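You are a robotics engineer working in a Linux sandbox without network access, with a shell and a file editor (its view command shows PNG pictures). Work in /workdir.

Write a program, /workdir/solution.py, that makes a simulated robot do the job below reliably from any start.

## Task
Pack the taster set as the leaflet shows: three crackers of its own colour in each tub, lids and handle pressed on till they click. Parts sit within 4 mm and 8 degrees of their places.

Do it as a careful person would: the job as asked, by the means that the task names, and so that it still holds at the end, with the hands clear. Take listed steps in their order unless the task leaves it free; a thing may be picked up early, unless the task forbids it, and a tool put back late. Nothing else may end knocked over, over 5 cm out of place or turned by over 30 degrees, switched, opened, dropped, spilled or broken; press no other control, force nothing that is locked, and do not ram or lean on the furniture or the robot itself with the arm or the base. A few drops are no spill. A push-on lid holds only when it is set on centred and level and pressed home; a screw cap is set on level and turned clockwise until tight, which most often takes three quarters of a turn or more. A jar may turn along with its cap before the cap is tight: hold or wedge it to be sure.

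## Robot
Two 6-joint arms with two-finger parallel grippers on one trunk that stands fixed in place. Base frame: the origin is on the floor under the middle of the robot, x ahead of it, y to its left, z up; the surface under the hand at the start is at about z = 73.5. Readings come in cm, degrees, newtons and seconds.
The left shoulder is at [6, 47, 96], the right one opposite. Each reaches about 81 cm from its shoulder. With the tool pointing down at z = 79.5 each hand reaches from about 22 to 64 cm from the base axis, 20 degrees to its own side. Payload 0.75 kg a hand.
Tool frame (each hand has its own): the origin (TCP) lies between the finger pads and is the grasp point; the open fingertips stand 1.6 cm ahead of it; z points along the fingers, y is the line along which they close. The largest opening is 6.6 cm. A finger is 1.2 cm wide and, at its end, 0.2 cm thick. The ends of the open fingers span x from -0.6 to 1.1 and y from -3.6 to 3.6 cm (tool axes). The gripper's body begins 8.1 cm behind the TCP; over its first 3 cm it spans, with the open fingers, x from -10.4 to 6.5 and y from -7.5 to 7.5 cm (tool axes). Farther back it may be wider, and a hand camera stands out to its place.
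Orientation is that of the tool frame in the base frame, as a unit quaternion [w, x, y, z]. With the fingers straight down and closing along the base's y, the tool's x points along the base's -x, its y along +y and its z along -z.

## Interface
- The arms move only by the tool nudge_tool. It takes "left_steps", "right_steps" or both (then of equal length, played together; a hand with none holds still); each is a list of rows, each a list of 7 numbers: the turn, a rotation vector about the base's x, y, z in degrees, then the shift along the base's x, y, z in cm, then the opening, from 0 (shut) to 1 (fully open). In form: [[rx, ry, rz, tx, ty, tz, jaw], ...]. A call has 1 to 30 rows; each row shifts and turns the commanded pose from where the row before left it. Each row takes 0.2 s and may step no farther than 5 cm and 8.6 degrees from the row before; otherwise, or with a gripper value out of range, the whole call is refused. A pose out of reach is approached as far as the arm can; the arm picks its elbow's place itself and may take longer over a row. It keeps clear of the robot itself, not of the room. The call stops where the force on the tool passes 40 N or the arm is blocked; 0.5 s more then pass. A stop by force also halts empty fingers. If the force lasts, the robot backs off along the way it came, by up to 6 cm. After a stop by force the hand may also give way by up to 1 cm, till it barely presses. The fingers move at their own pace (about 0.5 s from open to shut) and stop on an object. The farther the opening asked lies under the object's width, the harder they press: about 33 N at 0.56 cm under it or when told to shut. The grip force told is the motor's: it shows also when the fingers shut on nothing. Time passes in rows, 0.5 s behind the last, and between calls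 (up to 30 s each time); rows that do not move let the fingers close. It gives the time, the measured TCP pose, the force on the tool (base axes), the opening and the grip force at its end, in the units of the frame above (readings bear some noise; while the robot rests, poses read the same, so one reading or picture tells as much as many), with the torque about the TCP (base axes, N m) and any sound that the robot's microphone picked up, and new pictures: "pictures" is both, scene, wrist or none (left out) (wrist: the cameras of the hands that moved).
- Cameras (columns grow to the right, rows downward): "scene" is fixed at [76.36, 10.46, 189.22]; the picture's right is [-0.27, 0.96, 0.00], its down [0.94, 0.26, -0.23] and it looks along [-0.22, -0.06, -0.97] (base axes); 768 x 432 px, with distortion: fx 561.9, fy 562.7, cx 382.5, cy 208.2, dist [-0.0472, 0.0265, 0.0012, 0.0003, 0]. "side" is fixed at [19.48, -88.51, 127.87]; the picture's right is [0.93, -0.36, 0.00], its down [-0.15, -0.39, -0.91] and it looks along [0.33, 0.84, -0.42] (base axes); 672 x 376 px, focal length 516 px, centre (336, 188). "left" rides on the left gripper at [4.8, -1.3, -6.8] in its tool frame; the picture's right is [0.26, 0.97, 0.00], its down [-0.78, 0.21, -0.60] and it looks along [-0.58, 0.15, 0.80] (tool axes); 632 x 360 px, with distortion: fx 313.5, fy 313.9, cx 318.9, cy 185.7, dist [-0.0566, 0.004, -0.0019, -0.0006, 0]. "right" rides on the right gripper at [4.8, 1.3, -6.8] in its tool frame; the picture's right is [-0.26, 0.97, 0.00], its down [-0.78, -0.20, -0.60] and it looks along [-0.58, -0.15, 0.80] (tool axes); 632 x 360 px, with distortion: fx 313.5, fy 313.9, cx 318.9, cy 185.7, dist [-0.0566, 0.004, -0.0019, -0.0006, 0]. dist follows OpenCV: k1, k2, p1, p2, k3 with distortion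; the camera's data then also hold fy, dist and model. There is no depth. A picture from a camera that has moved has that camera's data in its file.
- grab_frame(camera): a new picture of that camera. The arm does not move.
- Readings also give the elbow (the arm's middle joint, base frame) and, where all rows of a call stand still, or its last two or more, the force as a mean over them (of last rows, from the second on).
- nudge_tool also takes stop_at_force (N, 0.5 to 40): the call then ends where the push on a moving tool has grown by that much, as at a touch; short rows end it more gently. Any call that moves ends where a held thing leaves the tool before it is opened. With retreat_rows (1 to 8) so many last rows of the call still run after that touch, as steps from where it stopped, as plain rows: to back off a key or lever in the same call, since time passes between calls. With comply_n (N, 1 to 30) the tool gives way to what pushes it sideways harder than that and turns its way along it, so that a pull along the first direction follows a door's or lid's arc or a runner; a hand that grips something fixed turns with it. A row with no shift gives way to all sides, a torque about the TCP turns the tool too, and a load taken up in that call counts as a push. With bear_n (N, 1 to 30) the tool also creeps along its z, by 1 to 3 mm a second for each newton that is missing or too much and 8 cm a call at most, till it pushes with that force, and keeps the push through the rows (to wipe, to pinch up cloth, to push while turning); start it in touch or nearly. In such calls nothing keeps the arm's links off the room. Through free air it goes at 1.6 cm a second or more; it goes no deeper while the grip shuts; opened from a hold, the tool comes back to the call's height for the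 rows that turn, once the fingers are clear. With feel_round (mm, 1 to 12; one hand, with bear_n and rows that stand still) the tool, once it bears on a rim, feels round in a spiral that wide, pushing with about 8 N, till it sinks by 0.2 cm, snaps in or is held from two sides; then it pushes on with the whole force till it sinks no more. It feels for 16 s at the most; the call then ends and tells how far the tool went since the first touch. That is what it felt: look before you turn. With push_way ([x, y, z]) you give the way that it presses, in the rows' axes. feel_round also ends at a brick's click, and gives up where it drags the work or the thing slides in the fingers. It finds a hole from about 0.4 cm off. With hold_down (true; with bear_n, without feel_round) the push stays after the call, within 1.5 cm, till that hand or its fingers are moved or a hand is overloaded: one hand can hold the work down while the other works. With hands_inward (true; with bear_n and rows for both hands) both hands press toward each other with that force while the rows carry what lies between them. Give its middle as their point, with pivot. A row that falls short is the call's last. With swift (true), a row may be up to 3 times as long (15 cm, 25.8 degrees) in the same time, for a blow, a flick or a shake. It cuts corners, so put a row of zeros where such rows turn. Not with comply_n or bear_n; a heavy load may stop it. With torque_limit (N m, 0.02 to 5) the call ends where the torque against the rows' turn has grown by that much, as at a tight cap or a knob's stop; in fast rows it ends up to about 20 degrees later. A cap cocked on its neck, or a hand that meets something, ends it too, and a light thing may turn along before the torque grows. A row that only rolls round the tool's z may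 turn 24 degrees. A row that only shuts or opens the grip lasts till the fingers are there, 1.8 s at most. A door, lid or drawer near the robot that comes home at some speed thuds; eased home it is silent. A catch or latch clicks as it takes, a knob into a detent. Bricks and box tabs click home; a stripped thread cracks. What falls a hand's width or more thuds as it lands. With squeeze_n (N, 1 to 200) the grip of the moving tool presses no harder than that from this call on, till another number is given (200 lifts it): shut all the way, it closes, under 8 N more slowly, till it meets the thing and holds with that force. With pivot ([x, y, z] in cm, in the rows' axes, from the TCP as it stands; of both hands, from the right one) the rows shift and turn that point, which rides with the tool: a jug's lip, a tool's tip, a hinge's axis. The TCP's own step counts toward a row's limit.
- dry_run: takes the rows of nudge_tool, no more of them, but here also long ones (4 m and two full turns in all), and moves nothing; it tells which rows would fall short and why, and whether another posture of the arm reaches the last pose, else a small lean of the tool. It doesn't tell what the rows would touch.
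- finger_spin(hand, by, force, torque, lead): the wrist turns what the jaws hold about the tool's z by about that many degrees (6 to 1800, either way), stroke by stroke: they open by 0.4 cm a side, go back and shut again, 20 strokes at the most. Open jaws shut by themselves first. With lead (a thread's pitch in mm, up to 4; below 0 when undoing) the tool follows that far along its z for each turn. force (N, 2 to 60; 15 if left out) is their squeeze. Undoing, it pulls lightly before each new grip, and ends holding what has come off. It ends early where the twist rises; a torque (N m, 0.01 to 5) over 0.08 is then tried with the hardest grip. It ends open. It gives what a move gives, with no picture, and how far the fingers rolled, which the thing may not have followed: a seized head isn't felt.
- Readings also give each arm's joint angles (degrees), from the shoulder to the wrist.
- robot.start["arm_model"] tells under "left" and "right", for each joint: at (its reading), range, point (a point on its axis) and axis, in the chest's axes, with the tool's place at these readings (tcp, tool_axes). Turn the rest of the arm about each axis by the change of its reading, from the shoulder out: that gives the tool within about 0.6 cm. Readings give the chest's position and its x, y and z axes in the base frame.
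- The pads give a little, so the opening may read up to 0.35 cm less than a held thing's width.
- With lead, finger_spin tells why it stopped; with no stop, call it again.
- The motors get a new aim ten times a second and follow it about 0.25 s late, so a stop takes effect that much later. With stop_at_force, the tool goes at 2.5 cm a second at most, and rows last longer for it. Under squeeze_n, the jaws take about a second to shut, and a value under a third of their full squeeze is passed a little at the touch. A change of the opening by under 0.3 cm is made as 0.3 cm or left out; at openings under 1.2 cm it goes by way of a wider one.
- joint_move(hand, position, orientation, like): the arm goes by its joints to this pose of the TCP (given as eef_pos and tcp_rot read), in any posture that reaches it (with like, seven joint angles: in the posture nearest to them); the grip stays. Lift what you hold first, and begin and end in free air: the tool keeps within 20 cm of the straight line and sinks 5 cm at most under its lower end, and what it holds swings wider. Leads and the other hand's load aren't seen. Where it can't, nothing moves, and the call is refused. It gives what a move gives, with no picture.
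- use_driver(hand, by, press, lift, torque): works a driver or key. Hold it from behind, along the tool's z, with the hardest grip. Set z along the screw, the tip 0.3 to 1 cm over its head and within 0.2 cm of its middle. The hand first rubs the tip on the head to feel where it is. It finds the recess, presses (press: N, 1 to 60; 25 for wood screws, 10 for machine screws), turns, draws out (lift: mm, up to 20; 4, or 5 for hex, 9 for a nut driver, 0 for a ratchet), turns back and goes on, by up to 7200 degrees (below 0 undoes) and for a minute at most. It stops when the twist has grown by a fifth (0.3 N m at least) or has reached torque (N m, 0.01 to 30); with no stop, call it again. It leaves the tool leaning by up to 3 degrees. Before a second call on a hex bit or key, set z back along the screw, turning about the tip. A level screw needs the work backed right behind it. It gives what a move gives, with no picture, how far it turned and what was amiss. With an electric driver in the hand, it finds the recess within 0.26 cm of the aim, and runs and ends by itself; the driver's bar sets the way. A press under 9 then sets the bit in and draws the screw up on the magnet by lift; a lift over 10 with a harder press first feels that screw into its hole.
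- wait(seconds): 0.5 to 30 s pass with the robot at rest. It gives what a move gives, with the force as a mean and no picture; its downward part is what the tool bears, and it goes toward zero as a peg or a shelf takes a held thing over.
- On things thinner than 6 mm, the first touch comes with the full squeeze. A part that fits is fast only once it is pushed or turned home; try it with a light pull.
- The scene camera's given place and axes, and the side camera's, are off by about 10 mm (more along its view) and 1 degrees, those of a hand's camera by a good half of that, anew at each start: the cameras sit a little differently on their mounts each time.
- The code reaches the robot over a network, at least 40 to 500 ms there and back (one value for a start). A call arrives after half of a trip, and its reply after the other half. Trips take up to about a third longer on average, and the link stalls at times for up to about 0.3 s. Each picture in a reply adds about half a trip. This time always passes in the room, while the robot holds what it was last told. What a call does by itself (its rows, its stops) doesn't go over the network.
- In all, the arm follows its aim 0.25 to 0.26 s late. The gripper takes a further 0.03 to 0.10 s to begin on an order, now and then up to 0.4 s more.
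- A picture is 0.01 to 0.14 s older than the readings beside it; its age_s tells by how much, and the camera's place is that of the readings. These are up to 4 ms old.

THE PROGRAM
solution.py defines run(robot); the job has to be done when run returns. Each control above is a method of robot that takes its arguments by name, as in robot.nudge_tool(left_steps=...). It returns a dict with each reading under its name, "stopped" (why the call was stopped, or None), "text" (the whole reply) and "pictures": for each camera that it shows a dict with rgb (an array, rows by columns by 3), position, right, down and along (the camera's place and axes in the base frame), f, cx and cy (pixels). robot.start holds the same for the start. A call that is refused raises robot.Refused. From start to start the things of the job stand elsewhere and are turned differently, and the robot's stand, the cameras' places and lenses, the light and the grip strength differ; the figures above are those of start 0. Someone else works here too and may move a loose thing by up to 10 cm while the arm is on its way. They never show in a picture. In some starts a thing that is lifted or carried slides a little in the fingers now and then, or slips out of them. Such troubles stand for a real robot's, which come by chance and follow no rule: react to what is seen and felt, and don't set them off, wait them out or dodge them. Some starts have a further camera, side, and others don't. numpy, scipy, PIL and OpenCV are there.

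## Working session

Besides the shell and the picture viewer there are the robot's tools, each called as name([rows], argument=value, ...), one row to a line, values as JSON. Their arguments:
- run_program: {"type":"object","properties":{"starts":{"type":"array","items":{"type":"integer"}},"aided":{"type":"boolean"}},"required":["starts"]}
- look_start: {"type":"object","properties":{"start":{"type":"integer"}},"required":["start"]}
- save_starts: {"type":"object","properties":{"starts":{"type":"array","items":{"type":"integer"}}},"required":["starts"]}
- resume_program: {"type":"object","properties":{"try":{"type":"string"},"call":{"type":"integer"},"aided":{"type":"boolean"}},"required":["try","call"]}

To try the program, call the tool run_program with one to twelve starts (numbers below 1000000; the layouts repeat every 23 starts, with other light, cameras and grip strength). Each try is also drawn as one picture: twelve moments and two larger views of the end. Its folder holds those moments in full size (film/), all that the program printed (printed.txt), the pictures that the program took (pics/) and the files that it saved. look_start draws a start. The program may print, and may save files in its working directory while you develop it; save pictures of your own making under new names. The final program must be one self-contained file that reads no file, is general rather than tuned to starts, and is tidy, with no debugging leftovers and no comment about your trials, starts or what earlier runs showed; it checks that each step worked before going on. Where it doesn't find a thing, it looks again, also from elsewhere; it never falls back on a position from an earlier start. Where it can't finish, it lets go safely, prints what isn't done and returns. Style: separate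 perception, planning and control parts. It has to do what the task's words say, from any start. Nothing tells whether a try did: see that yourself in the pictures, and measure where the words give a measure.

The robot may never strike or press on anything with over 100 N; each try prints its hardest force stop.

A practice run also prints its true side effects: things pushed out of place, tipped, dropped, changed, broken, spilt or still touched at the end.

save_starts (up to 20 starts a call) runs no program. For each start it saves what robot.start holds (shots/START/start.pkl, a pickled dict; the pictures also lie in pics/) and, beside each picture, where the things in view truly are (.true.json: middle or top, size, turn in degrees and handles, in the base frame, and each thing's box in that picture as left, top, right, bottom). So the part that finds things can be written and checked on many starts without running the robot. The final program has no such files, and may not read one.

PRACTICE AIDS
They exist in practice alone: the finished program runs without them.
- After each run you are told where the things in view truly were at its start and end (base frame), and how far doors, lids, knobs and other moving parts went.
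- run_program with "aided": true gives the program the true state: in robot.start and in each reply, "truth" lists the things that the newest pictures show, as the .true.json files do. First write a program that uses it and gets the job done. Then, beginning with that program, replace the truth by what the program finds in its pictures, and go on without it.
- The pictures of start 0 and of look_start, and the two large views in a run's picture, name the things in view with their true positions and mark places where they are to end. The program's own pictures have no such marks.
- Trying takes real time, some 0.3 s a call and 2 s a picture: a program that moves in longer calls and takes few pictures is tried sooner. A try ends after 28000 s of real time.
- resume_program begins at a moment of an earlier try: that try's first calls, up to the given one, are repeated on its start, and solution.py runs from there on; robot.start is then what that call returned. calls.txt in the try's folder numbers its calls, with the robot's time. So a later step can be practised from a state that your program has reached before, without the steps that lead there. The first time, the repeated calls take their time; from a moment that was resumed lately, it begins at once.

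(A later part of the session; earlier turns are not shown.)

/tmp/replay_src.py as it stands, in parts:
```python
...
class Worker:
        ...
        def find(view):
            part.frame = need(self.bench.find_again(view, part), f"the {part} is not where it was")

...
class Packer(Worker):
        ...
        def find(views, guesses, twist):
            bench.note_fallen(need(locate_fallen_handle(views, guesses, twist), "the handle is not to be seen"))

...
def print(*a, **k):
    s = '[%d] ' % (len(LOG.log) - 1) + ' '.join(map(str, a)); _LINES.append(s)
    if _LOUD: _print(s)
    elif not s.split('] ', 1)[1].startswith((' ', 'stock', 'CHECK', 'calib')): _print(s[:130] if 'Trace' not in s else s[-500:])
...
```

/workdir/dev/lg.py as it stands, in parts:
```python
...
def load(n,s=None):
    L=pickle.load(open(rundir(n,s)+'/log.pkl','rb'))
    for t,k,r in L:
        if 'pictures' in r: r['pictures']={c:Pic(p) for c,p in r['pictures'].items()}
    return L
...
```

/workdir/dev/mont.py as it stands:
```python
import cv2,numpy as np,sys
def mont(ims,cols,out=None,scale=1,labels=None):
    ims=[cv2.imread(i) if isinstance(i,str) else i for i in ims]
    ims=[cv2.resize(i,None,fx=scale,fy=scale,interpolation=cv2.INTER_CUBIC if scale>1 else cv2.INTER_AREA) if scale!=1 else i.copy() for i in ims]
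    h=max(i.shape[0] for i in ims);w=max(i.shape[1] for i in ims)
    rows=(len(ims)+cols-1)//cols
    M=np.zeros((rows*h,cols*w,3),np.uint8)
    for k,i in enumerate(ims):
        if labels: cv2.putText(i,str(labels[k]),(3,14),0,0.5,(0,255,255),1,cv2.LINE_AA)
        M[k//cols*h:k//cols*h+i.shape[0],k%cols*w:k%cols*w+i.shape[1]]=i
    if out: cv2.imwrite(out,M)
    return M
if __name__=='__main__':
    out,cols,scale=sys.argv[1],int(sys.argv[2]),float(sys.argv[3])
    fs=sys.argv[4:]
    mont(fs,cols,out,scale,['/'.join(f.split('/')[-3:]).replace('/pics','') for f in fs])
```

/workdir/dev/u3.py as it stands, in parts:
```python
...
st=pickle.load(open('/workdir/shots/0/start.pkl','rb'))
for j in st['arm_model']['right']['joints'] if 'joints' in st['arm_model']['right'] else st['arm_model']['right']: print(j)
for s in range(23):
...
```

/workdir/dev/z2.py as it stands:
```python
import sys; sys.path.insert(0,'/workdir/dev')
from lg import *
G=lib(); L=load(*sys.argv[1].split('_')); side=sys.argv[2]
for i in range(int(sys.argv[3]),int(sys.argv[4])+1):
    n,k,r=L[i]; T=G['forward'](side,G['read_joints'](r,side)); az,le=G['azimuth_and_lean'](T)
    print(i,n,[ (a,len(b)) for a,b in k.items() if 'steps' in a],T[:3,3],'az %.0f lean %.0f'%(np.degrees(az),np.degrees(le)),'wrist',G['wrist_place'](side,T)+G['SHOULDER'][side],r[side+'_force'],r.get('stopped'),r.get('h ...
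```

run_program(starts=[819256,831014,832027,833040,836079,837092,841144,842157,843170,844183,845196,846209], aided=true)

```text
start 819256: the program ran to its end; ended at 932 s after 470 calls; force stops 0; side effects: none; picture: runs/050_start819256/film.png
truly, at the start (base frame, cm): pink tub carrier middle [45.0, 4.0, 74.7], turned 174.0 degrees; green taster tub middle [73.1, -25.9, 77.1], turned 51.0 degrees; green wheel cracker middle [43.5, 30.1, 74.7], turned -129.0 degrees; green wheel cracker middle [50.1, 18.9, 74.7], turned 143.0 degrees; green wheel cracker middle [53.9, 36.4, 74.7], turned -85.0 degrees; orange taster tub middle [49.0, -6.8, 77.1], turned 27.0 degrees; orange wheel cracker middle [44.7, 18.7, 74.7], turned -93.0 degrees; orange wheel cracker middle [48.6, 36.0, 74.7], turned 90.0 degrees; orange wheel cracker middle [55.0, 25.3, 74.7], turned 73.0 degrees; red taster tub middle [41.2, -19.0, 77.1], turned 3.0 degrees; red wheel cracker middle [43.0, 35.1, 74.7], turned 87.0 degrees; red wheel cracker middle [49.5, 25.0, 74.7], turned -11.0 degrees; red wheel cracker middle [54.3, 30.6, 74.7], turned 176.0 degrees; green taster lid middle [41.9, -33.0, 74.1], turned -125.0 degrees; orange taster lid middle [49.6, -16.3, 74.1], turned 154.0 degrees; red taster lid middle [54.4, -30.7, 74.1], turned 67.0 degrees
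truly, at the end (base frame, cm): pink tub carrier middle [28.4, 3.1, 74.7], turned 90.0 degrees; green taster tub middle [28.4, -4.1, 77.8], turned 167.0 degrees; green wheel cracker middle [28.0, -4.4, 75.4], turned -160.0 degrees; green wheel cracker middle [28.9, -3.8, 77.1], turned 143.0 degrees; green wheel cracker middle [27.7, -4.5, 78.5], turned -144.0 degrees; orange taster tub middle [28.4, 3.1, 77.8], turned 53.0 degrees; orange wheel cracker middle [27.9, 3.2, 75.4], turned -120.0 degrees; orange wheel cracker middle [27.8, 3.4, 78.7], turned 47.0 degrees; orange wheel cracker middle [28.8, 3.1, 77.1], turned 49.0 degrees; red taster tub middle [28.4, 10.3, 77.8], turned 33.0 degrees; red wheel cracker middle [28.6, 10.4, 78.7], turned 46.0 degrees; red wheel cracker middle [28.6, 10.1, 75.4], turned -28.0 degrees; red wheel cracker middle [28.1, 10.7, 77.1], turned 129.0 degrees; green taster lid middle [28.4, -4.1, 81.2], turned -85.0 degrees; orange taster lid middle [28.4, 3.1, 81.2], turned -173.0 degrees; red taster lid middle [28.4, 10.3, 81.2], turned 119.0 degrees
[327] DROP ('leg', 0.38) [56.64  7.04 77.31]
[328] Packing the pink handle: injected drop.
[383] DROP ('leg', 0.98) [ 45.11 -20.12  77.98]
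[384] Packing the pink handle: injected drop.
[470] The taster set is packed.
[470] real s 1015 cpu 65

start 831014: the program ran to its end; ended at 1180 s after 505 calls; force stops 0; side effects: none; picture: runs/050_start831014/film.png
truly, at the start (base frame, cm): pink tub carrier middle [44.7, 6.6, 74.7], turned -6.0 degrees; green taster tub middle [71.8, -32.3, 77.1], turned -70.0 degrees; green wheel cracker middle [52.6, 35.9, 74.7], turned -120.0 degrees; green wheel cracker middle [60.8, 25.9, 74.7], turned 152.0 degrees; green wheel cracker middle [61.9, 43.8, 74.7], turned -76.0 degrees; orange taster tub middle [47.3, -19.2, 77.1], turned 60.0 degrees; orange wheel cracker middle [55.6, 24.8, 74.7], turned -84.0 degrees; orange wheel cracker middle [56.7, 42.5, 74.7], turned 98.0 degrees; orange wheel cracker middle [64.7, 32.9, 74.7], turned 82.0 degrees; red taster tub middle [57.4, -24.8, 77.1], turned 146.0 degrees; red wheel cracker middle [51.3, 40.8, 74.7], turned 96.0 degrees; red wheel cracker middle [59.3, 31.7, 74.7], turned -2.0 degrees; red wheel cracker middle [63.2, 38.0, 74.7], turned -175.0 degrees; green taster lid middle [57.3, -41.8, 74.1], turned -29.0 degrees; orange taster lid middle [66.6, -21.1, 74.1], turned -121.0 degrees; red taster lid middle [54.9, -6.4, 74.1], turned 90.0 degrees
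truly, at the end (base frame, cm): pink tub carrier middle [28.5, 3.1, 74.7], turned -90.0 degrees; green taster tub middle [28.5, 10.2, 77.8], turned -1.0 degrees; green wheel cracker middle [29.0, 9.8, 77.1], turned -141.0 degrees; green wheel cracker middle [28.2, 10.5, 75.4], turned -9.0 degrees; green wheel cracker middle [27.7, 10.5, 78.5], turned -113.0 degrees; orange taster tub middle [28.4, 3.1, 77.8], turned 90.0 degrees; orange wheel cracker middle [28.2, 2.6, 75.4], turned -128.0 degrees; orange wheel cracker middle [28.8, 4.1, 77.3], turned -19.0 degrees; orange wheel cracker middle [27.8, 2.3, 77.7], turned 128.0 degrees; red taster tub middle [28.5, -4.2, 77.8], turned -175.0 degrees; red wheel cracker middle [29.1, -4.5, 77.1], turned 40.0 degrees; red wheel cracker middle [28.0, -4.4, 75.4], turned -40.0 degrees; red wheel cracker middle [27.7, -3.9, 78.5], turned 118.0 degrees; green taster lid middle [28.5, 10.2, 81.2], turned 32.0 degrees; orange taster lid middle [28.4, 3.1, 81.2], turned -80.0 degrees; red taster lid middle [28.5, -4.2, 81.2], turned 113.0 degrees
[327] DROP ('leg', 0.3) [59.38 -4.88 77.33]
[328] !! None thud
[328] Packing the pink handle: injected drop.
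[407] DROP ('bar', 0.63) [32.97  3.39 83.37]
[408] Packing the pink handle: injected drop.
[447] Packing the pink handle: the handle is not to be seen.
[486] Packing the pink handle: the handle is not to be seen.
[505] Not done. Not packed: pink handle.
[505] real s 1147 cpu 66

start 832027: the program ran to its end; ended at 1226 s after 507 calls; force stops 4, the hardest at 40 N; side effects: none; picture: runs/050_start832027/film.png
truly, at the start (base frame, cm): pink tub carrier middle [56.3, 2.2, 74.7], turned -90.0 degrees; green taster tub middle [57.0, -27.8, 77.1], turned 166.0 degrees; green wheel cracker middle [51.9, 37.4, 74.7], turned -131.0 degrees; green wheel cracker middle [58.1, 26.0, 74.7], turned 141.0 degrees; green wheel cracker middle [62.5, 43.4, 74.7], turned -87.0 degrees; orange taster tub middle [38.5, -12.7, 77.1], turned 55.0 degrees; orange wheel cracker middle [52.7, 25.9, 74.7], turned -95.0 degrees; orange wheel cracker middle [57.2, 43.1, 74.7], turned 88.0 degrees; orange wheel cracker middle [63.2, 32.2, 74.7], turned 71.0 degrees; red taster tub middle [45.0, 5.6, 77.1], turned -104.0 degrees; red wheel cracker middle [51.5, 42.5, 74.7], turned 85.0 degrees; red wheel cracker middle [57.7, 32.1, 74.7], turned -13.0 degrees; red wheel cracker middle [62.7, 37.5, 74.7], turned 174.0 degrees; green taster lid middle [59.3, -36.5, 74.1], turned -2.0 degrees; orange taster lid middle [57.2, -19.1, 74.1], turned -131.0 degrees; red taster lid middle [38.9, -22.8, 74.1], turned -151.0 degrees
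truly, at the end (base frame, cm): pink tub carrier middle [30.7, 5.9, 74.7], turned -90.0 degrees; green taster tub middle [29.7, 12.9, 78.3], turned -132.0 degrees; green wheel cracker middle [29.6, 12.0, 77.8], turned 138.0 degrees; green wheel cracker middle [30.3, 13.5, 76.1], turned 110.0 degrees; green wheel cracker middle [29.5, 13.8, 78.2], turned -100.0 degrees; orange taster tub middle [30.7, 5.8, 77.8], turned 72.0 degrees; orange wheel cracker middle [30.7, 5.2, 75.4], turned -127.0 degrees; orange wheel cracker middle [30.9, 4.8, 77.6], turned 2.0 degrees; orange wheel cracker middle [30.5, 6.7, 77.4], turned 30.0 degrees; red taster tub middle [31.8, -0.7, 78.4], turned -116.0 degrees; red wheel cracker middle [31.9, -0.7, 77.4], turned -84.0 degrees; red wheel cracker middle [30.3, -1.2, 76.5], turned -76.0 degrees; red wheel cracker middle [31.5, -1.0, 79.4], turned 105.0 degrees; green taster lid middle [28.4, 12.7, 81.4], turned 70.0 degrees; orange taster lid middle [30.7, 5.8, 81.2], turned -95.0 degrees; red taster lid middle [33.4, 0.0, 81.3], turned -122.0 degrees
[338] DROP ('leg', 0.45) [56.15 -6.44 77.51]
[339] Packing the pink handle: injected drop.
[418] DROP ('bar', 0.2) [41.47 16.61 77.16]
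[419] Packing the pink handle: injected drop.
[484] !! stopped in row 5 (left hand): the force on the tool passed its limit at 40 N (the readings are from after the stop); the 
[484] Packing the pink handle: stopped in row 5 (left hand): the force on the tool passed its limit at 40 N (the readings are from
[487] !! stopped in row 9 (left hand): the force on the tool passed its limit at 40 N (the readings are from after the stop); the 
[487] Taking stock: stopped in row 9 (left hand): the force on the tool passed its limit at 40 N (the readings are from after the 
[489] Taking stock: a pose is out of the left hand's reach.
[490] !! stopped in row 2 (left hand): the force on the tool passed its limit at 40 N (the readings are from after the stop); the 
[490] Taking stock: stopped in row 2 (left hand): the force on the tool passed its limit at 40 N (the readings are from after the 
[492] !! stopped in row 9 (left hand): the force on the tool passed its limit at 40 N (the readings are from after the stop); the 
[492] Taking stock: stopped in row 9 (left hand): the force on the tool passed its limit at 40 N (the readings are from after the 
[493] Clearing the left hand: a pose is out of the left hand's reach.
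[507] Not done. Not packed: pink handle.
[507] real s 1263 cpu 65

start 833040: the program ran to its end; ended at 1017 s after 484 calls; force stops 4, the hardest at 40 N; side effects: none; picture: runs/050_start833040/film.png
truly, at the start (base frame, cm): pink tub carrier middle [45.4, 13.1, 74.7], turned 174.0 degrees; green taster tub middle [43.7, -32.6, 77.1], turned 169.0 degrees; green wheel cracker middle [43.3, 36.8, 74.7], turned -114.0 degrees; green wheel cracker middle [52.6, 27.8, 74.7], turned 159.0 degrees; green wheel cracker middle [51.6, 45.6, 74.7], turned -69.0 degrees; orange taster tub middle [49.3, 1.6, 77.1], turned -83.0 degrees; orange wheel cracker middle [47.4, 26.1, 74.7], turned -78.0 degrees; orange wheel cracker middle [46.6, 43.8, 74.7], turned 105.0 degrees; orange wheel cracker middle [55.6, 35.2, 74.7], turned 89.0 degrees; red taster tub middle [56.2, -9.0, 77.1], turned 132.0 degrees; red wheel cracker middle [41.4, 41.5, 74.7], turned 102.0 degrees; red wheel cracker middle [50.4, 33.4, 74.7], turned 4.0 degrees; red wheel cracker middle [53.6, 40.1, 74.7], turned -169.0 degrees; green taster lid middle [47.1, -41.7, 74.1], turned -176.0 degrees; orange taster lid middle [54.2, -21.9, 74.1], turned 34.0 degrees; red taster lid middle [59.7, -32.1, 74.1], turned 144.0 degrees
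truly, at the end (base frame, cm): pink tub carrier middle [29.0, 2.9, 74.7], turned 90.0 degrees; green taster tub middle [28.9, -4.4, 77.8], turned -151.0 degrees; green wheel cracker middle [28.5, -5.1, 77.0], turned -144.0 degrees; green wheel cracker middle [29.2, -3.9, 75.4], turned 76.0 degrees; green wheel cracker middle [29.4, -3.5, 78.3], turned -169.0 degrees; orange taster tub middle [29.0, 2.8, 77.8], turned -110.0 degrees; orange wheel cracker middle [28.9, 2.4, 75.4], turned -110.0 degrees; orange wheel cracker middle [29.1, 1.9, 78.6], turned 34.0 degrees; orange wheel cracker middle [29.0, 3.4, 77.1], turned 41.0 degrees; red taster tub middle [29.0, 10.1, 77.8], turned 176.0 degrees; red wheel cracker middle [30.2, 10.0, 78.8], turned 84.0 degrees; red wheel cracker middle [29.0, 10.4, 75.4], turned -18.0 degrees; red wheel cracker middle [28.5, 10.0, 77.1], turned 156.0 degrees; green taster lid middle [28.9, -4.4, 81.2], turned -122.0 degrees; orange taster lid middle [29.0, 2.8, 81.2], turned 73.0 degrees; red taster lid middle [29.0, 10.1, 81.2], turned -164.0 degrees
[330] DROP ('leg', 0.32) [57.92 -5.75 77.67]
[331] Packing the pink handle: injected drop.
[398] DROP ('leg', 0.59) [45.78 -9.26 76.59]
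[399] !! None thud
[399] Packing the pink handle: injected drop.
[459] Packing the pink handle: a pose is out of the left hand's reach.
[461] !! stopped in row 9 (left hand): the force on the tool passed its limit at 40 N (the readings are from after the stop); the 
[461] Taking stock: stopped in row 9 (left hand): the force on the tool passed its limit at 40 N (the readings are from after the 
[465] Taking stock: the left hand does not rise.
[468] !! stopped in row 3 (left hand): the force on the tool passed its limit at 40 N (the readings are from after the stop); the 
[468] Taking stock: stopped in row 3 (left hand): the force on the tool passed its limit at 40 N (the readings are from after the 
[470] !! stopped in row 6 (left hand): the force on the tool passed its limit at 40 N (the readings are from after the stop); the 
[470] Taking stock: stopped in row 6 (left hand): the force on the tool passed its limit at 40 N (the readings are from after the 
[471] !! stopped in row 8 (left hand): the force on the tool passed its limit at 40 N (the readings are from after the stop); the 
[471] Clearing the left hand: stopped in row 8 (left hand): the force on the tool passed its limit at 40 N (the readings are from 
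[484] Not done. Not packed: pink handle.
[484] real s 1099 cpu 65

start 836079: the program ran to its end; ended at 948 s after 452 calls; force stops 0; side effects: none; picture: runs/050_start836079/film.png
truly, at the start (base frame, cm): pink tub carrier middle [55.1, 8.9, 74.7], turned -87.0 degrees; green taster tub middle [62.5, -23.9, 77.1], turned 62.0 degrees; green wheel cracker middle [49.4, 42.1, 74.7], turned -141.0 degrees; green wheel cracker middle [53.6, 29.8, 74.7], turned 131.0 degrees; green wheel cracker middle [60.9, 46.1, 74.7], turned -97.0 degrees; orange taster tub middle [74.2, -38.9, 77.1], turned 146.0 degrees; orange wheel cracker middle [48.3, 30.6, 74.7], turned -105.0 degrees; orange wheel cracker middle [55.6, 46.8, 74.7], turned 78.0 degrees; orange wheel cracker middle [59.7, 34.9, 74.7], turned 61.0 degrees; red taster tub middle [48.4, -12.8, 77.1], turned -56.0 degrees; red wheel cracker middle [50.0, 47.1, 74.7], turned 75.0 degrees; red wheel cracker middle [54.2, 35.8, 74.7], turned -23.0 degrees; red wheel cracker middle [60.1, 40.3, 74.7], turned 164.0 degrees; green taster lid middle [63.7, -39.0, 74.1], turned 14.0 degrees; orange taster lid middle [41.8, 7.9, 74.1], turned 36.0 degrees; red taster lid middle [34.9, -27.7, 74.1], turned -167.0 degrees
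truly, at the end (base frame, cm): pink tub carrier middle [29.0, 2.9, 74.7], turned -90.0 degrees; green taster tub middle [29.0, 10.1, 77.8], turned 104.0 degrees; green wheel cracker middle [28.5, 9.8, 77.1], turned -138.0 degrees; green wheel cracker middle [29.2, 10.2, 75.4], turned 95.0 degrees; orange taster tub middle [29.1, 3.0, 77.8], turned -112.0 degrees; orange wheel cracker middle [29.5, 3.0, 75.4], turned -139.0 degrees; orange wheel cracker middle [28.6, 2.8, 77.1], turned -115.0 degrees; red taster tub middle [28.9, -4.3, 77.8], turned -33.0 degrees; red wheel cracker middle [28.3, -4.1, 77.1], turned 7.0 degrees; red wheel cracker middle [29.3, -4.5, 75.4], turned -99.0 degrees; green taster lid middle [29.0, 10.1, 81.2], turned 75.0 degrees; orange taster lid middle [29.1, 3.0, 81.2], turned 19.0 degrees; red taster lid middle [28.9, -4.3, 81.2], turned -139.0 degrees; pink carrier handle middle [29.0, 2.9, 80.2], turned -90.0 degrees; white wheel cracker middle [48.5, 36.1, 74.7], turned 37.0 degrees; cracker dish middle [54.5, 38.4, 74.2], turned -97.0 degrees
[336] DROP ('leg', 0.27) [61.69  3.96 77.31]
[337] Packing the pink handle: injected drop.
[415] DROP ('bar', 1) [28.89  2.67 77.37]
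[416] Packing the pink handle: injected drop.
[452] The taster set is packed.
[452] real s 996 cpu 52

start 837092: the program ran to its end; ended at 950 s after 495 calls; force stops 1, the hardest at 40 N; side effects: none; picture: runs/050_start837092/film.png
truly, at the start (base frame, cm): pink tub carrier middle [58.0, -0.4, 74.7], turned -90.0 degrees; green taster tub middle [38.3, -26.1, 77.1], turned -18.0 degrees; green wheel cracker middle [51.1, 41.7, 74.7], turned -162.0 degrees; green wheel cracker middle [50.7, 28.8, 74.7], turned 111.0 degrees; green wheel cracker middle [63.3, 41.5, 74.7], turned -117.0 degrees; orange taster tub middle [57.6, -19.0, 77.1], turned 8.0 degrees; orange wheel cracker middle [46.0, 31.5, 74.7], turned -126.0 degrees; orange wheel cracker middle [58.6, 44.0, 74.7], turned 57.0 degrees; orange wheel cracker middle [58.2, 31.5, 74.7], turned 41.0 degrees; red taster tub middle [44.8, -1.8, 77.1], turned -71.0 degrees; red wheel cracker middle [53.4, 46.3, 74.7], turned 54.0 degrees; red wheel cracker middle [53.4, 34.2, 74.7], turned -44.0 degrees; red wheel cracker middle [60.5, 36.3, 74.7], turned 143.0 degrees; green taster lid middle [38.0, -15.1, 74.1], turned 120.0 degrees; orange taster lid middle [55.6, -46.6, 74.1], turned 37.0 degrees; red taster lid middle [58.8, -29.3, 74.1], turned 137.0 degrees
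truly, at the end (base frame, cm): pink tub carrier middle [30.8, 2.5, 74.7], turned -103.0 degrees; green taster tub middle [32.4, 9.4, 77.8], turned -23.0 degrees; green wheel cracker middle [32.4, 10.3, 78.5], turned 165.0 degrees; green wheel cracker middle [32.3, 9.9, 75.4], turned 161.0 degrees; green wheel cracker middle [32.5, 8.8, 77.1], turned -153.0 degrees; orange taster tub middle [30.8, 2.5, 77.8], turned 43.0 degrees; orange wheel cracker middle [31.1, 2.0, 75.4], turned -175.0 degrees; orange wheel cracker middle [31.5, 1.8, 78.5], turned 7.0 degrees; orange wheel cracker middle [30.3, 2.8, 77.1], turned -65.0 degrees; red taster tub middle [29.2, -4.5, 77.8], turned -60.0 degrees; red wheel cracker middle [28.5, -3.8, 76.8], turned 47.0 degrees; red wheel cracker middle [29.7, -5.2, 75.8], turned 165.0 degrees; red wheel cracker middle [29.9, -4.5, 78.2], turned 60.0 degrees; green taster lid middle [32.4, 9.4, 81.2], turned 104.0 degrees; orange taster lid middle [30.8, 2.5, 81.2], turned 99.0 degrees; red taster lid middle [29.2, -4.5, 81.2], turned -180.0 degrees
[333] DROP ('leg', 0.42) [56.27 -6.51 77.51]
[334] Packing the pink handle: injected drop.
[410] DROP ('bar', 0.81) [30.62  2.93 83.47]
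[411] Packing the pink handle: injected drop.
[444] Packing the pink handle: the pink handle does not click.
[475] !! stopped in row 2 (left hand): the force on the tool passed its limit at 40 N (the readings are from after the stop); the 
[475] Packing the pink handle: stopped in row 2 (left hand): the force on the tool passed its limit at 40 N (the readings are from
[495] Not done. Not packed: pink handle.
[495] real s 1021 cpu 58

start 841144: the program ran to its end; ended at 1045 s after 483 calls; force stops 0; side effects: none; picture: runs/050_start841144/film.png
truly, at the start (base frame, cm): pink tub carrier middle [44.2, -5.1, 74.7], turned -6.0 degrees; green taster tub middle [50.5, -23.5, 77.1], turned -12.0 degrees; green wheel cracker middle [41.9, 25.0, 74.7], turned -137.0 degrees; green wheel cracker middle [46.9, 13.0, 74.7], turned 135.0 degrees; green wheel cracker middle [53.1, 29.8, 74.7], turned -93.0 degrees; orange taster tub middle [34.5, -30.5, 77.1], turned -106.0 degrees; orange wheel cracker middle [41.6, 13.5, 74.7], turned -101.0 degrees; orange wheel cracker middle [47.8, 30.1, 74.7], turned 81.0 degrees; orange wheel cracker middle [52.7, 18.6, 74.7], turned 65.0 degrees; red taster tub middle [72.8, -30.4, 77.1], turned -22.0 degrees; red wheel cracker middle [42.1, 30.0, 74.7], turned 79.0 degrees; red wheel cracker middle [47.2, 19.0, 74.7], turned -19.0 degrees; red wheel cracker middle [52.8, 23.9, 74.7], turned 168.0 degrees; green taster lid middle [50.4, -36.4, 74.1], turned 166.0 degrees; orange taster lid middle [60.4, -18.1, 74.1], turned 45.0 degrees; red taster lid middle [62.7, -30.7, 74.1], turned -54.0 degrees
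truly, at the end (base frame, cm): pink tub carrier middle [29.0, 2.4, 74.7], turned 90.0 degrees; green taster tub middle [29.1, -4.7, 77.8], turned 21.0 degrees; green wheel cracker middle [28.3, -4.7, 78.5], turned -145.0 degrees; green wheel cracker middle [28.8, -5.1, 75.4], turned 124.0 degrees; green wheel cracker middle [29.7, -4.6, 77.1], turned -114.0 degrees; orange taster tub middle [29.1, 2.5, 77.8], turned -78.0 degrees; orange wheel cracker middle [28.9, 2.9, 75.4], turned -126.0 degrees; orange wheel cracker middle [28.4, 2.9, 78.5], turned 45.0 degrees; orange wheel cracker middle [29.6, 2.0, 77.1], turned -60.0 degrees; red taster tub middle [29.1, 9.7, 77.8], turned 44.0 degrees; red wheel cracker middle [28.5, 10.4, 78.5], turned 48.0 degrees; red wheel cracker middle [29.4, 9.1, 77.1], turned -31.0 degrees; red wheel cracker middle [29.1, 9.6, 75.4], turned 159.0 degrees; green taster lid middle [29.1, -4.7, 81.2], turned -146.0 degrees; orange taster lid middle [29.1, 2.5, 81.2], turned 82.0 degrees; red taster lid middle [29.1, 9.7, 81.2], turned -3.0 degrees
[319] DROP ('leg', 0.3) [59.53 -2.67 77.67]
[320] Packing the pink handle: injected drop.
[386] DROP ('leg', 0.49) [45.32 -3.84 77.9 ]
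[387] !! None thud
[387] Packing the pink handle: injected drop.
[456] !! SLID pink handle [-0.25  0.71  0.15 -0.43 -1.67 -0.6 ]
[468] !! SLID pink handle [-0.7  -0.19  0.58  0.75 -0.22 -0.57]
[483] The taster set is packed.
[483] real s 1103 cpu 70

start 842157: the program ran to its end; ended at 1012 s after 472 calls; force stops 0; side effects: none; picture: runs/050_start842157/film.png
truly, at the start (base frame, cm): pink tub carrier middle [54.8, -3.4, 74.7], turned -84.0 degrees; green taster tub middle [35.3, -21.6, 77.1], turned -74.0 degrees; green wheel cracker middle [41.3, 29.0, 74.7], turned -130.0 degrees; green wheel cracker middle [47.7, 17.7, 74.7], turned 142.0 degrees; green wheel cracker middle [51.8, 35.1, 74.7], turned -86.0 degrees; orange taster tub middle [50.1, -41.8, 77.1], turned 57.0 degrees; orange wheel cracker middle [42.3, 17.6, 74.7], turned -94.0 degrees; orange wheel cracker middle [46.4, 34.8, 74.7], turned 89.0 degrees; orange wheel cracker middle [52.7, 24.0, 74.7], turned 72.0 degrees; red taster tub middle [40.9, -8.6, 77.1], turned 153.0 degrees; red wheel cracker middle [40.8, 34.0, 74.7], turned 86.0 degrees; red wheel cracker middle [47.2, 23.8, 74.7], turned -12.0 degrees; red wheel cracker middle [52.1, 29.3, 74.7], turned 175.0 degrees; green taster lid middle [61.2, -40.7, 74.1], turned -93.0 degrees; orange taster lid middle [73.7, -29.4, 74.1], turned -171.0 degrees; red taster lid middle [55.3, -28.4, 74.1], turned -123.0 degrees
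truly, at the end (base frame, cm): pink tub carrier middle [31.3, 3.3, 74.7], turned -90.0 degrees; green taster tub middle [31.4, 10.4, 77.8], turned -13.0 degrees; green wheel cracker middle [30.9, 10.3, 77.1], turned 99.0 degrees; green wheel cracker middle [31.5, 10.8, 75.4], turned 120.0 degrees; green wheel cracker middle [31.5, 10.3, 78.7], turned -139.0 degrees; orange taster tub middle [31.1, 3.3, 77.8], turned 113.0 degrees; orange wheel cracker middle [31.5, 3.6, 75.4], turned -123.0 degrees; orange wheel cracker middle [31.1, 4.2, 78.5], turned 38.0 degrees; orange wheel cracker middle [31.2, 2.7, 77.1], turned -111.0 degrees; red taster tub middle [31.3, -3.9, 77.8], turned 165.0 degrees; red wheel cracker middle [30.6, -3.3, 78.6], turned 43.0 degrees; red wheel cracker middle [31.7, -4.5, 77.1], turned -71.0 degrees; red wheel cracker middle [31.2, -3.4, 75.6], turned 139.0 degrees; green taster lid middle [31.4, 10.4, 81.2], turned -34.0 degrees; orange taster lid middle [31.1, 3.3, 81.2], turned -64.0 degrees; red taster lid middle [31.3, -3.9, 81.2], turned -84.0 degrees
[324] DROP ('leg', 0.12) [63.18 -0.87 78.15]
[325] Packing the pink handle: injected drop.
[390] DROP ('leg', 0.56) [43.99 -3.1  76.53]
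[391] !! None thud
[391] Packing the pink handle: injected drop.
[445] !! SLID pink handle [-0.42 -0.67 -0.05  1.82 -0.93 -0.34]
[472] The taster set is packed.
[472] real s 1061 cpu 64

start 843170: the program ran to its end; ended at 1047 s after 493 calls; force stops 0; side effects: none; picture: runs/050_start843170/film.png
truly, at the start (base frame, cm): pink tub carrier middle [48.0, 7.0, 74.7], turned 166.0 degrees; green taster tub middle [48.0, -27.0, 77.1], turned -109.0 degrees; green wheel cracker middle [54.2, 40.5, 74.7], turned -139.0 degrees; green wheel cracker middle [58.7, 28.4, 74.7], turned 133.0 degrees; green wheel cracker middle [65.5, 44.9, 74.7], turned -95.0 degrees; orange taster tub middle [49.3, -42.6, 77.1], turned -132.0 degrees; orange wheel cracker middle [53.4, 29.0, 74.7], turned -103.0 degrees; orange wheel cracker middle [60.2, 45.4, 74.7], turned 80.0 degrees; orange wheel cracker middle [64.7, 33.8, 74.7], turned 63.0 degrees; red taster tub middle [45.2, -11.8, 77.1], turned 145.0 degrees; red wheel cracker middle [54.5, 45.6, 74.7], turned 77.0 degrees; red wheel cracker middle [59.2, 34.4, 74.7], turned -21.0 degrees; red wheel cracker middle [64.9, 39.1, 74.7], turned 166.0 degrees; green taster lid middle [71.9, -32.0, 74.1], turned 122.0 degrees; orange taster lid middle [57.4, -6.8, 74.1], turned 162.0 degrees; red taster lid middle [66.3, -18.7, 74.1], turned -160.0 degrees
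truly, at the end (base frame, cm): pink tub carrier middle [28.7, 2.3, 74.7], turned 89.0 degrees; green taster tub middle [28.5, -4.8, 77.8], turned -75.0 degrees; green wheel cracker middle [28.9, -4.4, 77.1], turned -72.0 degrees; green wheel cracker middle [28.1, -4.9, 75.4], turned 87.0 degrees; green wheel cracker middle [27.8, -5.4, 78.5], turned -159.0 degrees; orange taster tub middle [28.6, 2.2, 77.8], turned -72.0 degrees; orange wheel cracker middle [28.3, 1.8, 75.4], turned -150.0 degrees; orange wheel cracker middle [28.1, 1.5, 78.6], turned 8.0 degrees; orange wheel cracker middle [29.1, 2.8, 77.0], turned -94.0 degrees; red taster tub middle [28.9, 9.4, 77.8], turned 171.0 degrees; red wheel cracker middle [28.4, 8.7, 78.5], turned 14.0 degrees; red wheel cracker middle [28.7, 8.9, 75.4], turned -50.0 degrees; red wheel cracker middle [29.1, 10.0, 77.1], turned 175.0 degrees; green taster lid middle [28.5, -4.8, 81.2], turned -118.0 degrees; orange taster lid middle [28.6, 2.2, 81.2], turned -172.0 degrees; red taster lid middle [28.9, 9.4, 81.2], turned -118.0 degrees
[333] DROP ('leg', 0.34) [58.11 -1.32 77.55]
[334] Packing the pink handle: injected drop.
[393] Packing the pink handle: the handle is not to be seen.
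[454] DROP ('bar', 1) [28.82  2.63 77.53]
[455] Packing the pink handle: injected drop.
[493] The taster set is packed.
[493] real s 1078 cpu 65

start 844183: the program ran to its end; ended at 1115 s after 462 calls; force stops 0; side effects: none; picture: runs/050_start844183/film.png
truly, at the start (base frame, cm): pink tub carrier middle [54.8, -1.3, 74.7], turned -89.0 degrees; green taster tub middle [70.9, -30.9, 77.1], turned 28.0 degrees; green wheel cracker middle [53.1, 38.5, 74.7], turned -138.0 degrees; green wheel cracker middle [57.9, 26.5, 74.7], turned 134.0 degrees; green wheel cracker middle [64.3, 43.2, 74.7], turned -94.0 degrees; orange taster tub middle [66.5, -19.9, 77.1], turned 37.0 degrees; orange wheel cracker middle [52.5, 27.0, 74.7], turned -102.0 degrees; orange wheel cracker middle [59.0, 43.5, 74.7], turned 81.0 degrees; orange wheel cracker middle [63.7, 32.0, 74.7], turned 64.0 degrees; red taster tub middle [57.8, -21.8, 77.1], turned -107.0 degrees; red wheel cracker middle [53.3, 43.6, 74.7], turned 78.0 degrees; red wheel cracker middle [58.2, 32.5, 74.7], turned -20.0 degrees; red wheel cracker middle [63.9, 37.3, 74.7], turned 167.0 degrees; green taster lid middle [51.6, -30.9, 74.1], turned 21.0 degrees; orange taster lid middle [43.2, -0.9, 74.1], turned 32.0 degrees; red taster lid middle [44.8, -20.5, 74.1], turned -32.0 degrees
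truly, at the end (base frame, cm): pink tub carrier middle [30.0, 5.4, 74.7], turned -91.0 degrees; green taster tub middle [30.1, 12.4, 77.8], turned 82.0 degrees; green wheel cracker middle [29.9, 11.4, 77.0], turned 169.0 degrees; green wheel cracker middle [30.2, 13.2, 75.9], turned 82.0 degrees; green wheel cracker middle [29.9, 13.2, 78.3], turned -145.0 degrees; orange taster tub middle [30.0, 5.2, 77.8], turned 65.0 degrees; orange wheel cracker middle [30.3, 4.2, 78.8], turned -157.0 degrees; orange wheel cracker middle [29.9, 5.8, 77.1], turned 38.0 degrees; orange wheel cracker middle [30.0, 5.6, 75.4], turned 50.0 degrees; red taster tub middle [29.8, -2.0, 77.8], turned -69.0 degrees; red wheel cracker middle [30.6, -1.4, 78.4], turned -8.0 degrees; red wheel cracker middle [29.2, -2.5, 77.0], turned -36.0 degrees; red wheel cracker middle [30.3, -1.7, 75.4], turned 107.0 degrees; green taster lid middle [30.1, 12.4, 81.2], turned 93.0 degrees; orange taster lid middle [30.0, 5.2, 81.2], turned 58.0 degrees; red taster lid middle [29.8, -2.0, 81.2], turned -5.0 degrees
[318] DROP ('leg', 0.37) [59.46 -5.4  77.22]
[319] Packing the pink handle: injected drop.
[383] DROP ('leg', 0.59) [45.72 -1.07 76.83]
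[384] Packing the pink handle: injected drop.
[462] The taster set is packed.
[462] real s 1128 cpu 64

start 845196: the program ran to its end; ended at 894 s after 432 calls; force stops 0; side effects: none; picture: runs/050_start845196/film.png
truly, at the start (base frame, cm): pink tub carrier middle [45.3, 3.1, 74.7], turned 178.0 degrees; green taster tub middle [42.6, -25.7, 77.1], turned 43.0 degrees; green wheel cracker middle [44.6, 33.2, 74.7], turned -163.0 degrees; green wheel cracker middle [43.8, 20.3, 74.7], turned 109.0 degrees; green wheel cracker middle [56.7, 32.6, 74.7], turned -119.0 degrees; orange taster tub middle [50.4, -37.4, 77.1], turned -163.0 degrees; orange wheel cracker middle [39.2, 23.0, 74.7], turned -127.0 degrees; orange wheel cracker middle [52.1, 35.2, 74.7], turned 56.0 degrees; orange wheel cracker middle [51.4, 22.8, 74.7], turned 39.0 degrees; red taster tub middle [54.5, -26.7, 77.1], turned 42.0 degrees; red wheel cracker middle [47.0, 37.7, 74.7], turned 53.0 degrees; red wheel cracker middle [46.7, 25.6, 74.7], turned -45.0 degrees; red wheel cracker middle [53.8, 27.5, 74.7], turned 142.0 degrees; green taster lid middle [69.8, -39.4, 74.1], turned 50.0 degrees; orange taster lid middle [68.8, -17.4, 74.1], turned 1.0 degrees; red taster lid middle [45.6, -9.9, 74.1], turned -35.0 degrees
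truly, at the end (base frame, cm): pink tub carrier middle [28.8, 2.6, 74.7], turned 90.0 degrees; green taster tub middle [28.8, -4.5, 77.8], turned 76.0 degrees; green wheel cracker middle [29.9, -4.8, 77.3], turned 70.0 degrees; green wheel cracker middle [28.4, -4.3, 75.4], turned -40.0 degrees; green wheel cracker middle [27.9, -4.5, 77.6], turned -113.0 degrees; orange taster tub middle [28.9, 2.6, 77.8], turned -109.0 degrees; orange wheel cracker middle [29.1, 2.2, 75.4], turned -151.0 degrees; orange wheel cracker middle [29.3, 1.9, 79.0], turned 12.0 degrees; orange wheel cracker middle [28.4, 2.9, 77.1], turned 75.0 degrees; red taster tub middle [28.9, 9.7, 77.8], turned 87.0 degrees; red wheel cracker middle [29.4, 8.9, 78.3], turned 23.0 degrees; red wheel cracker middle [29.1, 9.3, 75.4], turned 0.0 degrees; red wheel cracker middle [28.5, 10.5, 77.0], turned 12.0 degrees; green taster lid middle [28.8, -4.5, 81.2], turned 104.0 degrees; orange taster lid middle [28.9, 2.6, 81.2], turned 65.0 degrees; red taster lid middle [28.9, 9.7, 81.2], turned -10.0 degrees
[318] DROP ('leg', 0.27) [60.8  -3.22 77.2 ]
[319] Packing the pink handle: injected drop.
[395] DROP ('bar', 1) [28.91  2.77 77.43]
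[396] Packing the pink handle: injected drop.
[432] The taster set is packed.
[432] real s 943 cpu 51

start 846209: the program ran to its end; ended at 955 s after 467 calls; force stops 0; side effects: none; picture: runs/050_start846209/film.png
truly, at the start (base frame, cm): pink tub carrier middle [52.8, 0.4, 74.7], turned -102.0 degrees; green taster tub middle [59.0, -36.1, 77.1], turned 113.0 degrees; green wheel cracker middle [44.8, 34.2, 74.7], turned -133.0 degrees; green wheel cracker middle [50.6, 22.7, 74.7], turned 139.0 degrees; green wheel cracker middle [55.6, 39.9, 74.7], turned -88.0 degrees; orange taster tub middle [41.3, -39.0, 77.1], turned -119.0 degrees; orange wheel cracker middle [45.3, 22.8, 74.7], turned -97.0 degrees; orange wheel cracker middle [50.3, 39.8, 74.7], turned 86.0 degrees; orange wheel cracker middle [56.0, 28.7, 74.7], turned 70.0 degrees; red taster tub middle [34.6, -13.9, 77.1], turned -13.0 degrees; red wheel cracker middle [44.6, 39.3, 74.7], turned 83.0 degrees; red wheel cracker middle [50.4, 28.7, 74.7], turned -15.0 degrees; red wheel cracker middle [55.6, 34.0, 74.7], turned 172.0 degrees; green taster lid middle [70.9, -38.7, 74.1], turned 1.0 degrees; orange taster lid middle [57.3, -19.7, 74.1], turned -112.0 degrees; red taster lid middle [70.6, -29.7, 74.1], turned 100.0 degrees
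truly, at the end (base frame, cm): pink tub carrier middle [30.8, 6.2, 74.7], turned -90.0 degrees; green taster tub middle [30.7, 13.5, 77.8], turned -179.0 degrees; green wheel cracker middle [31.1, 14.5, 78.8], turned -103.0 degrees; green wheel cracker middle [31.0, 13.8, 75.4], turned 118.0 degrees; green wheel cracker middle [30.6, 12.9, 77.1], turned -117.0 degrees; orange taster tub middle [30.9, 6.3, 77.8], turned -60.0 degrees; orange wheel cracker middle [31.0, 6.9, 77.1], turned -122.0 degrees; orange wheel cracker middle [30.8, 5.6, 79.1], turned -77.0 degrees; orange wheel cracker middle [30.7, 5.9, 75.4], turned -87.0 degrees; red taster tub middle [30.8, -0.9, 77.8], turned 0.0 degrees; red wheel cracker middle [31.0, -1.7, 78.5], turned 30.0 degrees; red wheel cracker middle [30.6, -1.4, 75.4], turned -21.0 degrees; red wheel cracker middle [30.7, -0.3, 77.1], turned 87.0 degrees; green taster lid middle [30.7, 13.5, 81.2], turned 60.0 degrees; orange taster lid middle [30.9, 6.3, 81.2], turned -75.0 degrees; red taster lid middle [30.8, -0.9, 81.2], turned 170.0 degrees
[60] !! MOVED orange taster tub [41.3, -39.0, 77.1] -119.0 [42.9, -44.1, 77.1] -120.0 0
[319] DROP ('leg', 0.22) [61.56 -1.98 77.74]
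[320] Packing the pink handle: injected drop.
[384] DROP ('leg', 0.48) [42.98  0.71 76.45]
[385] Packing the pink handle: injected drop.
[467] The taster set is packed.
[467] real s 994 cpu 62
```

```bash
cd /workdir && sed -n '/^\[45[0-9]\]/,$p' runs/050_start833040/dbg.txt | cut -c1-170 | head -8; python dev/z2.py 50_833040 left 454 466 | cut -c1-200; sed -n '/^\[47[0-9]\]/,$p' runs/050_start832027/dbg.txt | cut -c1-170 | head -8;  python dev/z2.py 50_832027 left 480 488 | cut -c1-200; python - <<'E'
import sys; sys.path.insert(0,'/workdir/dev')
from lg import *
L=load(50,833040)
for i in range(456,463): print(i,L[i][2]['left_joint angles'],L[i][2]['text'][L[i][2]['text'].find('stopped'):][:300].replace('\n',' | '))
L=load(50,832027)
for i in range(481,486): print(i,L[i][2]['left_joint angles'])
print(L[0][2].get('arm_model',{}).get('left'))
E
```

```text
[453]   held [ 0.06  0.32 -0.19 -0.73 -0.56  0.45] (187 0.92) T?
[457]   grip 1.5 33.3 at [-0.06  0.08  0.07  0.22  0.07  0.  ]
[457]   let go pink handle [ 44.67 -20.2   77.39] F [-4.1, 7.8, 4.8] w 0.88
[459] Packing the pink handle: a pose is out of the left hand's reach.
[461] !! stopped in row 9 (left hand): the force on the tool passed its limit at 40 N (the readings are from after the stop); the commanded pose is now the measured one N
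[461] Taking stock: stopped in row 9 (left hand): the force on the tool passed its limit at 40 N (the readings are from after the stop).
[465] Taking stock: the left hand does not rise.
[468] !! stopped in row 3 (left hand): the force on the tool passed its limit at 40 N (the readings are from after the stop); the commanded pose is now the measured one N
454 nudge_tool [('right_steps', 6)] [50.55 -8.53 80.46] az 149 lean -63 wrist [35.11  0.41 89.4 ] [-6.0, 8.9, 5.6] None None []
455 nudge_tool [('right_steps', 5)] [50.56 -8.54 80.46] az 149 lean -63 wrist [35.12  0.4  89.4 ] [-5.0, 8.2, 5.4] None None []
456 nudge_tool [('right_steps', 1)] [50.61 -8.48 80.45] az 149 lean -63 wrist [35.16  0.43 89.4 ] [-4.8, 6.7, 3.9] None None []
457 nudge_tool [('right_steps', 2)] [50.6  -8.48 80.43] az 149 lean -63 wrist [35.15  0.43 89.38] [-4.1, 7.8, 4.8] None None []
458 nudge_tool [('left_steps', 1)] [50.51 -8.48 80.29] az 149 lean -63 wrist [35.09  0.4  89.33] [-1.5, 1.3, -0.1] None None []
459 nudge_tool [('left_steps', 5)] [ 53.48 -10.35  80.15] az 149 lean -63 wrist [38.11 -1.41 89.22] [-6.2, 9.8, 5.7] None None []
460 nudge_tool [('left_steps', 3)] [ 53.66 -10.77  84.05] az 149 lean -64 wrist [38.3  -1.61 92.9 ] [10.8, -16.9, -11.4] None None []
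461 nudge_tool [('left_steps', 30)] [ 53.47 -10.53  85.66] az 148 lean -60 wrist [38.42 -1.9  95.52] [4.9, -9.0, -0.9] stopped in row 9 (left hand): the force on the tool passed its limit at 40 N (the
462 nudge_tool [('left_steps', 3)] [ 53.41 -10.4   86.52] az 147 lean -59 wrist [38.52 -2.06 96.86] [15.1, -26.8, -20.3] None None []
463 nudge_tool [('left_steps', 3)] [ 53.3  -10.2   86.76] az 147 lean -58 wrist [38.54 -2.03 97.43] [5.6, -7.9, -8.4] None None []
464 nudge_tool [('left_steps', 2)] [53.13 -9.99 87.16] az 147 lean -56 wrist [38.5  -2.06 98.19] [4.9, -7.2, -13.6] None None []
465 nudge_tool [('left_steps', 2)] [53.06 -9.87 87.33] az 147 lean -55 wrist [38.56 -2.12 98.64] [11.4, -17.1, -17.8] None None []
466 nudge_tool [('left_steps', 3)] [ 52.88 -10.01  88.87] az 146 lean -54 wrist [ 38.57  -2.39 100.51] [16.6, -26.5, -22.1] None None []
[474]   held [ 0.41  0.46 -0.32 -0.26 -0.16 -0.27] (114 0.75) T?
[481]   grip 1.47 33.1 at [ 0.1  -0.02  0.12  0.28 -0.57 -0.06]
[481]   let go pink handle [47.77 -4.4  77.94] F [-4.3, 2.6, 3.8] w 0.88
[484] !! stopped in row 5 (left hand): the force on the tool passed its limit at 40 N (the readings are from after the stop); the commanded pose is now the measured one N
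[484] Packing the pink handle: stopped in row 5 (left hand): the force on the tool passed its limit at 40 N (the readings are from after the stop).
[487] !! stopped in row 9 (left hand): the force on the tool passed its limit at 40 N (the readings are from after the stop); the commanded pose is now the measured one N
[487] Taking stock: stopped in row 9 (left hand): the force on the tool passed its limit at 40 N (the readings are from after the stop).
[489] Taking stock: a pose is out of the left hand's reach.
480 nudge_tool [('right_steps', 1)] [58.2   3.19 81.3 ] az 123 lean -45 wrist [50.98 15.46 95.29] [-4.7, 3.2, 3.0] None None []
481 nudge_tool [('right_steps', 2)] [58.18  3.19 81.29] az 123 lean -45 wrist [50.96 15.46 95.28] [-4.3, 2.6, 3.8] None None []
482 nudge_tool [('left_steps', 1)] [58.17  3.16 81.3 ] az 123 lean -46 wrist [51.01 15.5  95.26] [-5.6, 2.5, 2.7] None None []
483 nudge_tool [('left_steps', 6)] [60.95 -1.16 81.26] az 123 lean -45 wrist [53.83 11.15 95.26] [-2.8, 2.6, 3.0] None None []
484 nudge_tool [('left_steps', 30)] [60.54 -0.71 82.52] az 122 lean -44 wrist [53.78 11.34 96.92] [-1.9, 1.7, 1.5] stopped in row 5 (left hand): the force on the tool passed its limit at 40 N (the rea
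485 nudge_tool [('left_steps', 3)] [60.43 -0.49 83.53] az 121 lean -42 wrist [53.97 11.32 98.27] [18.5, -14.5, -20.0] None None []
486 nudge_tool [('left_steps', 2)] [60.72 -0.74 86.46] az 121 lean -43 wrist [ 54.1   11.18 101.03] [10.4, -6.9, -14.9] None None []
487 nudge_tool [('left_steps', 30)] [60.61  0.48 88.96] az 121 lean -41 wrist [ 54.6   12.01 104.1 ] [15.7, -10.1, -2.2] stopped in row 9 (left hand): the force on the tool passed its limit at 40 N (t
488 nudge_tool [('left_steps', 3)] [60.28  0.57 91.53] az 120 lean -40 wrist [ 54.21  11.98 106.74] [5.3, -4.7, -15.3] None None []
456 [57.9, 61.8, 0.0, 59.4, -93.7, 24.8, -74.2] ]
457 [57.9, 61.8, 0.0, 59.4, -93.7, 24.8, -74.2] ]
458 [58.0, 61.8, 0.0, 59.4, -92.8, 24.8, -74.8] ]
459 [56.4, 70.4, 0.0, 41.6, -72.8, 24.3, -97.5] ]
460 [56.4, 66.6, 0.0, 41.9, -67.1, 24.8, -103.5] ]
461 [56.4, 64.8, 0.0, 40.3, -54.9, 28.3, -118.4] stopped in row 9 (left hand): the force on the tool passed its limit at 40 N (the readings are from after the stop); the commanded pose is now the measured one
462 [56.4, 64.3, 0.0, 38.9, -49.6, 30.8, -126.4] N
481 [35.0, 54.9, 0.0, 61.1, 40.9, 27.1, 128.4]
482 [35.0, 54.9, 0.0, 61.1, 41.2, 27.1, 128.1]
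483 [36.9, 70.2, 0.0, 30.0, 25.9, 39.7, 146.7]
484 [36.7, 67.7, 0.0, 31.8, 24.9, 42.0, 147.2]
485 [36.6, 67.4, 0.0, 29.8, 23.2, 45.4, 148.0]
{'at': [23.21, 14.13, 0.0, 81.6, -0.06, 85.22, 23.03], 'range': [[-175.0, 175.0], [-104.0, 70.0], [0.0, 0.0], [2.0, 178.0], [-175.0, 175.0], [-105.0, 126.0], [-175.0, 175.0]], 'point': [[6.0, 47.0, -4.8], [6.0, 47.0, 0.0], [6.0, 47.0, 0.0], [18.04, 41.84, 27.64], [36.33, 33.99, 25.64], [45.47, 30.07, 24.64], [45.32, 30.15, 14.17]], 'axis': [[0.0, 0.0, -1.0], [0.3942, 0.919, 0.0], [0.0, 0.0, 0.0], [0.3942, 0.919, 0.0], [-0.9145, 0.3922, 0.0999], [0.3942, 0.919, 0.001], [0.0149, -0.0075, 0.9999]], 'slides': [False, False, False, False, False, False, False], 'tcp': [45.18, 30.22, 4.67], 'tool_axes': [[-0.9999, 0.0025, 0.0142], [0.0026, 1.0, 0.0075], [-0.0141, 0.0075, -0.9999]]}
```

```bash
cd /workdir && sed -n '/^\[43[0-9]\]/,$p' runs/050_start837092/dbg.txt | cut -c1-170 | grep -v 'on tub\|carrier\|stock' | head -42; python dev/lg.py 50_837092 v/a.png 4 0.7 429-436 461-466; sed -n '/^\[42[0-9]\]/,$p' runs/050_start831014/dbg.txt | cut -c1-170 | head -8;  python dev/lg.py 50_831014 v/b.png 4 0.7 423-430; sed -n '/^\[37[0-9]\]/,$p' runs/050_start843170/dbg.txt | cut -c1-170 | head -10; python dev/mont.py v/c.png 1 1 v/a.png v/b.png
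```

```text
[432]   handle True [-0.3  -0.62  1.45  0.    0.    0.69] (338 0.89)
[443]      press [0.05 0.08 0.11] [2.0, -3.3, 12.2] 
[443]      press [0.12 0.03 0.11] [2.9, -5.8, 19.7] 
[443]      press [0.1  0.03 0.1 ] [0.8, -3.4, 24.9] 
[443]      press [0.01 0.07 0.07] [-2.7, 5.0, 26.3] 
[443]      press [0.01 0.07 0.07] [-1.1, 2.6, 33.5] 
[443]      press [0.01 0.06 0.06] [2.4, -3.5, 40.0] 
[443]      press [0.04 0.09 0.12] [2.2, -3.7, 0.4] 
[444] Packing the pink handle: the pink handle does not click.
[461]   IN []
[461] CHECKPOINT pink handle
[465]   handle True [-0.29 -0.55  1.48  0.    0.    0.66] (339 0.90)
[475] !! stopped in row 2 (left hand): the force on the tool passed its limit at 40 N (the readings are from after the stop); the commanded pose is now the measured one N
[475]      press [0.23 0.03 0.09] [5.3, -6.7, 15.8] 
[475]      press [0.14 0.03 0.06] [-2.5, 6.3, 15.6] 
[475]      press [0.16 0.02 0.05] [1.8, -2.5, 24.2] 
[475]      press [0.15 0.02 0.04] [-4.4, 8.4, 27.8] 
[475]      press [0.14 0.01 0.04] [0.2, 0.7, 34.4] 
[475]      press [0.11 0.02 0.03] [-7.5, 14.0, 31.9] 
[475]      press [0.35 0.09 0.07] [4.2, -7.1, 2.1] 
[475] Packing the pink handle: stopped in row 2 (left hand): the force on the tool passed its limit at 40 N (the readings are from after the stop).
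[493]   IN []
[495] Not done. Not packed: pink handle.
[495] real s 1021 cpu 58
['430 left', '432 right', '461 right', '463 left', '465 right']
[425]   carrier [ 0.37  0.15 -0.03 -0.3  -0.14 -0.16] (150 0.94) Terr [ 0.27 -0.15 -0.03] tilt 0
[425] stock  stand (array([66. ,  1.2]), 96)
[425]   IN []
[425] CHECKPOINT pink handle
[429]   handle False None (38 0.11)
[429]   plan left cost 0.6 lean 40 az 6>-9
[432]   handle False None (43 0.12)
[447]   fallen None (207 0.16) (69 0.08) (64 0.06) []
['423 left', '425 right', '427 left', '429 right']
[374]   fallen (array([57.23,  0.43, 74.81]), 72, 86, 1, array([-0.61, -0.11,  0.39, -0.15, -4.55,  1.51])) (1331 0.97) (1333 0.97) (635 0.46) []
[377]   fallen (array([57.25,  0.37, 74.83]), 72, 86, 1, array([ 0.02, -0.08,  0.06, -0.12,  0.4 ,  0.13])) (375 1.00) []
[377]   plan_raising False
[377]   plan_relaying True
[377]   plan right cost 1.5 lean 12 az -58>-16
[379]   fallen (array([57.02,  0.51, 74.84]), 72, 86, 1, array([-0.23,  0.14,  0.01,  0.05, -0.02,  0.03])) (87 1.00) []
[382]   fallen (array([56.91,  0.59, 74.86]), 72, 86, 1, array([-0.11,  0.08,  0.01, -0.17,  0.07,  0.05])) (66 0.97) []
[385]   grip 0.87 32.9 at [-0.01 -0.04 -0.   -0.24  0.11 -0.31]
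[389]   let go pink handle [ 36.26 -26.14  74.94] F [1.5, 0.7, 4.3] w 0.87
[392]   fallen (array([ 42.7 , -26.19,  74.15]), 91, 90, 1, array([ 0.41, -0.3 , -1.01,  0.57, -0.13,  0.49])) (318 1.00) []
```

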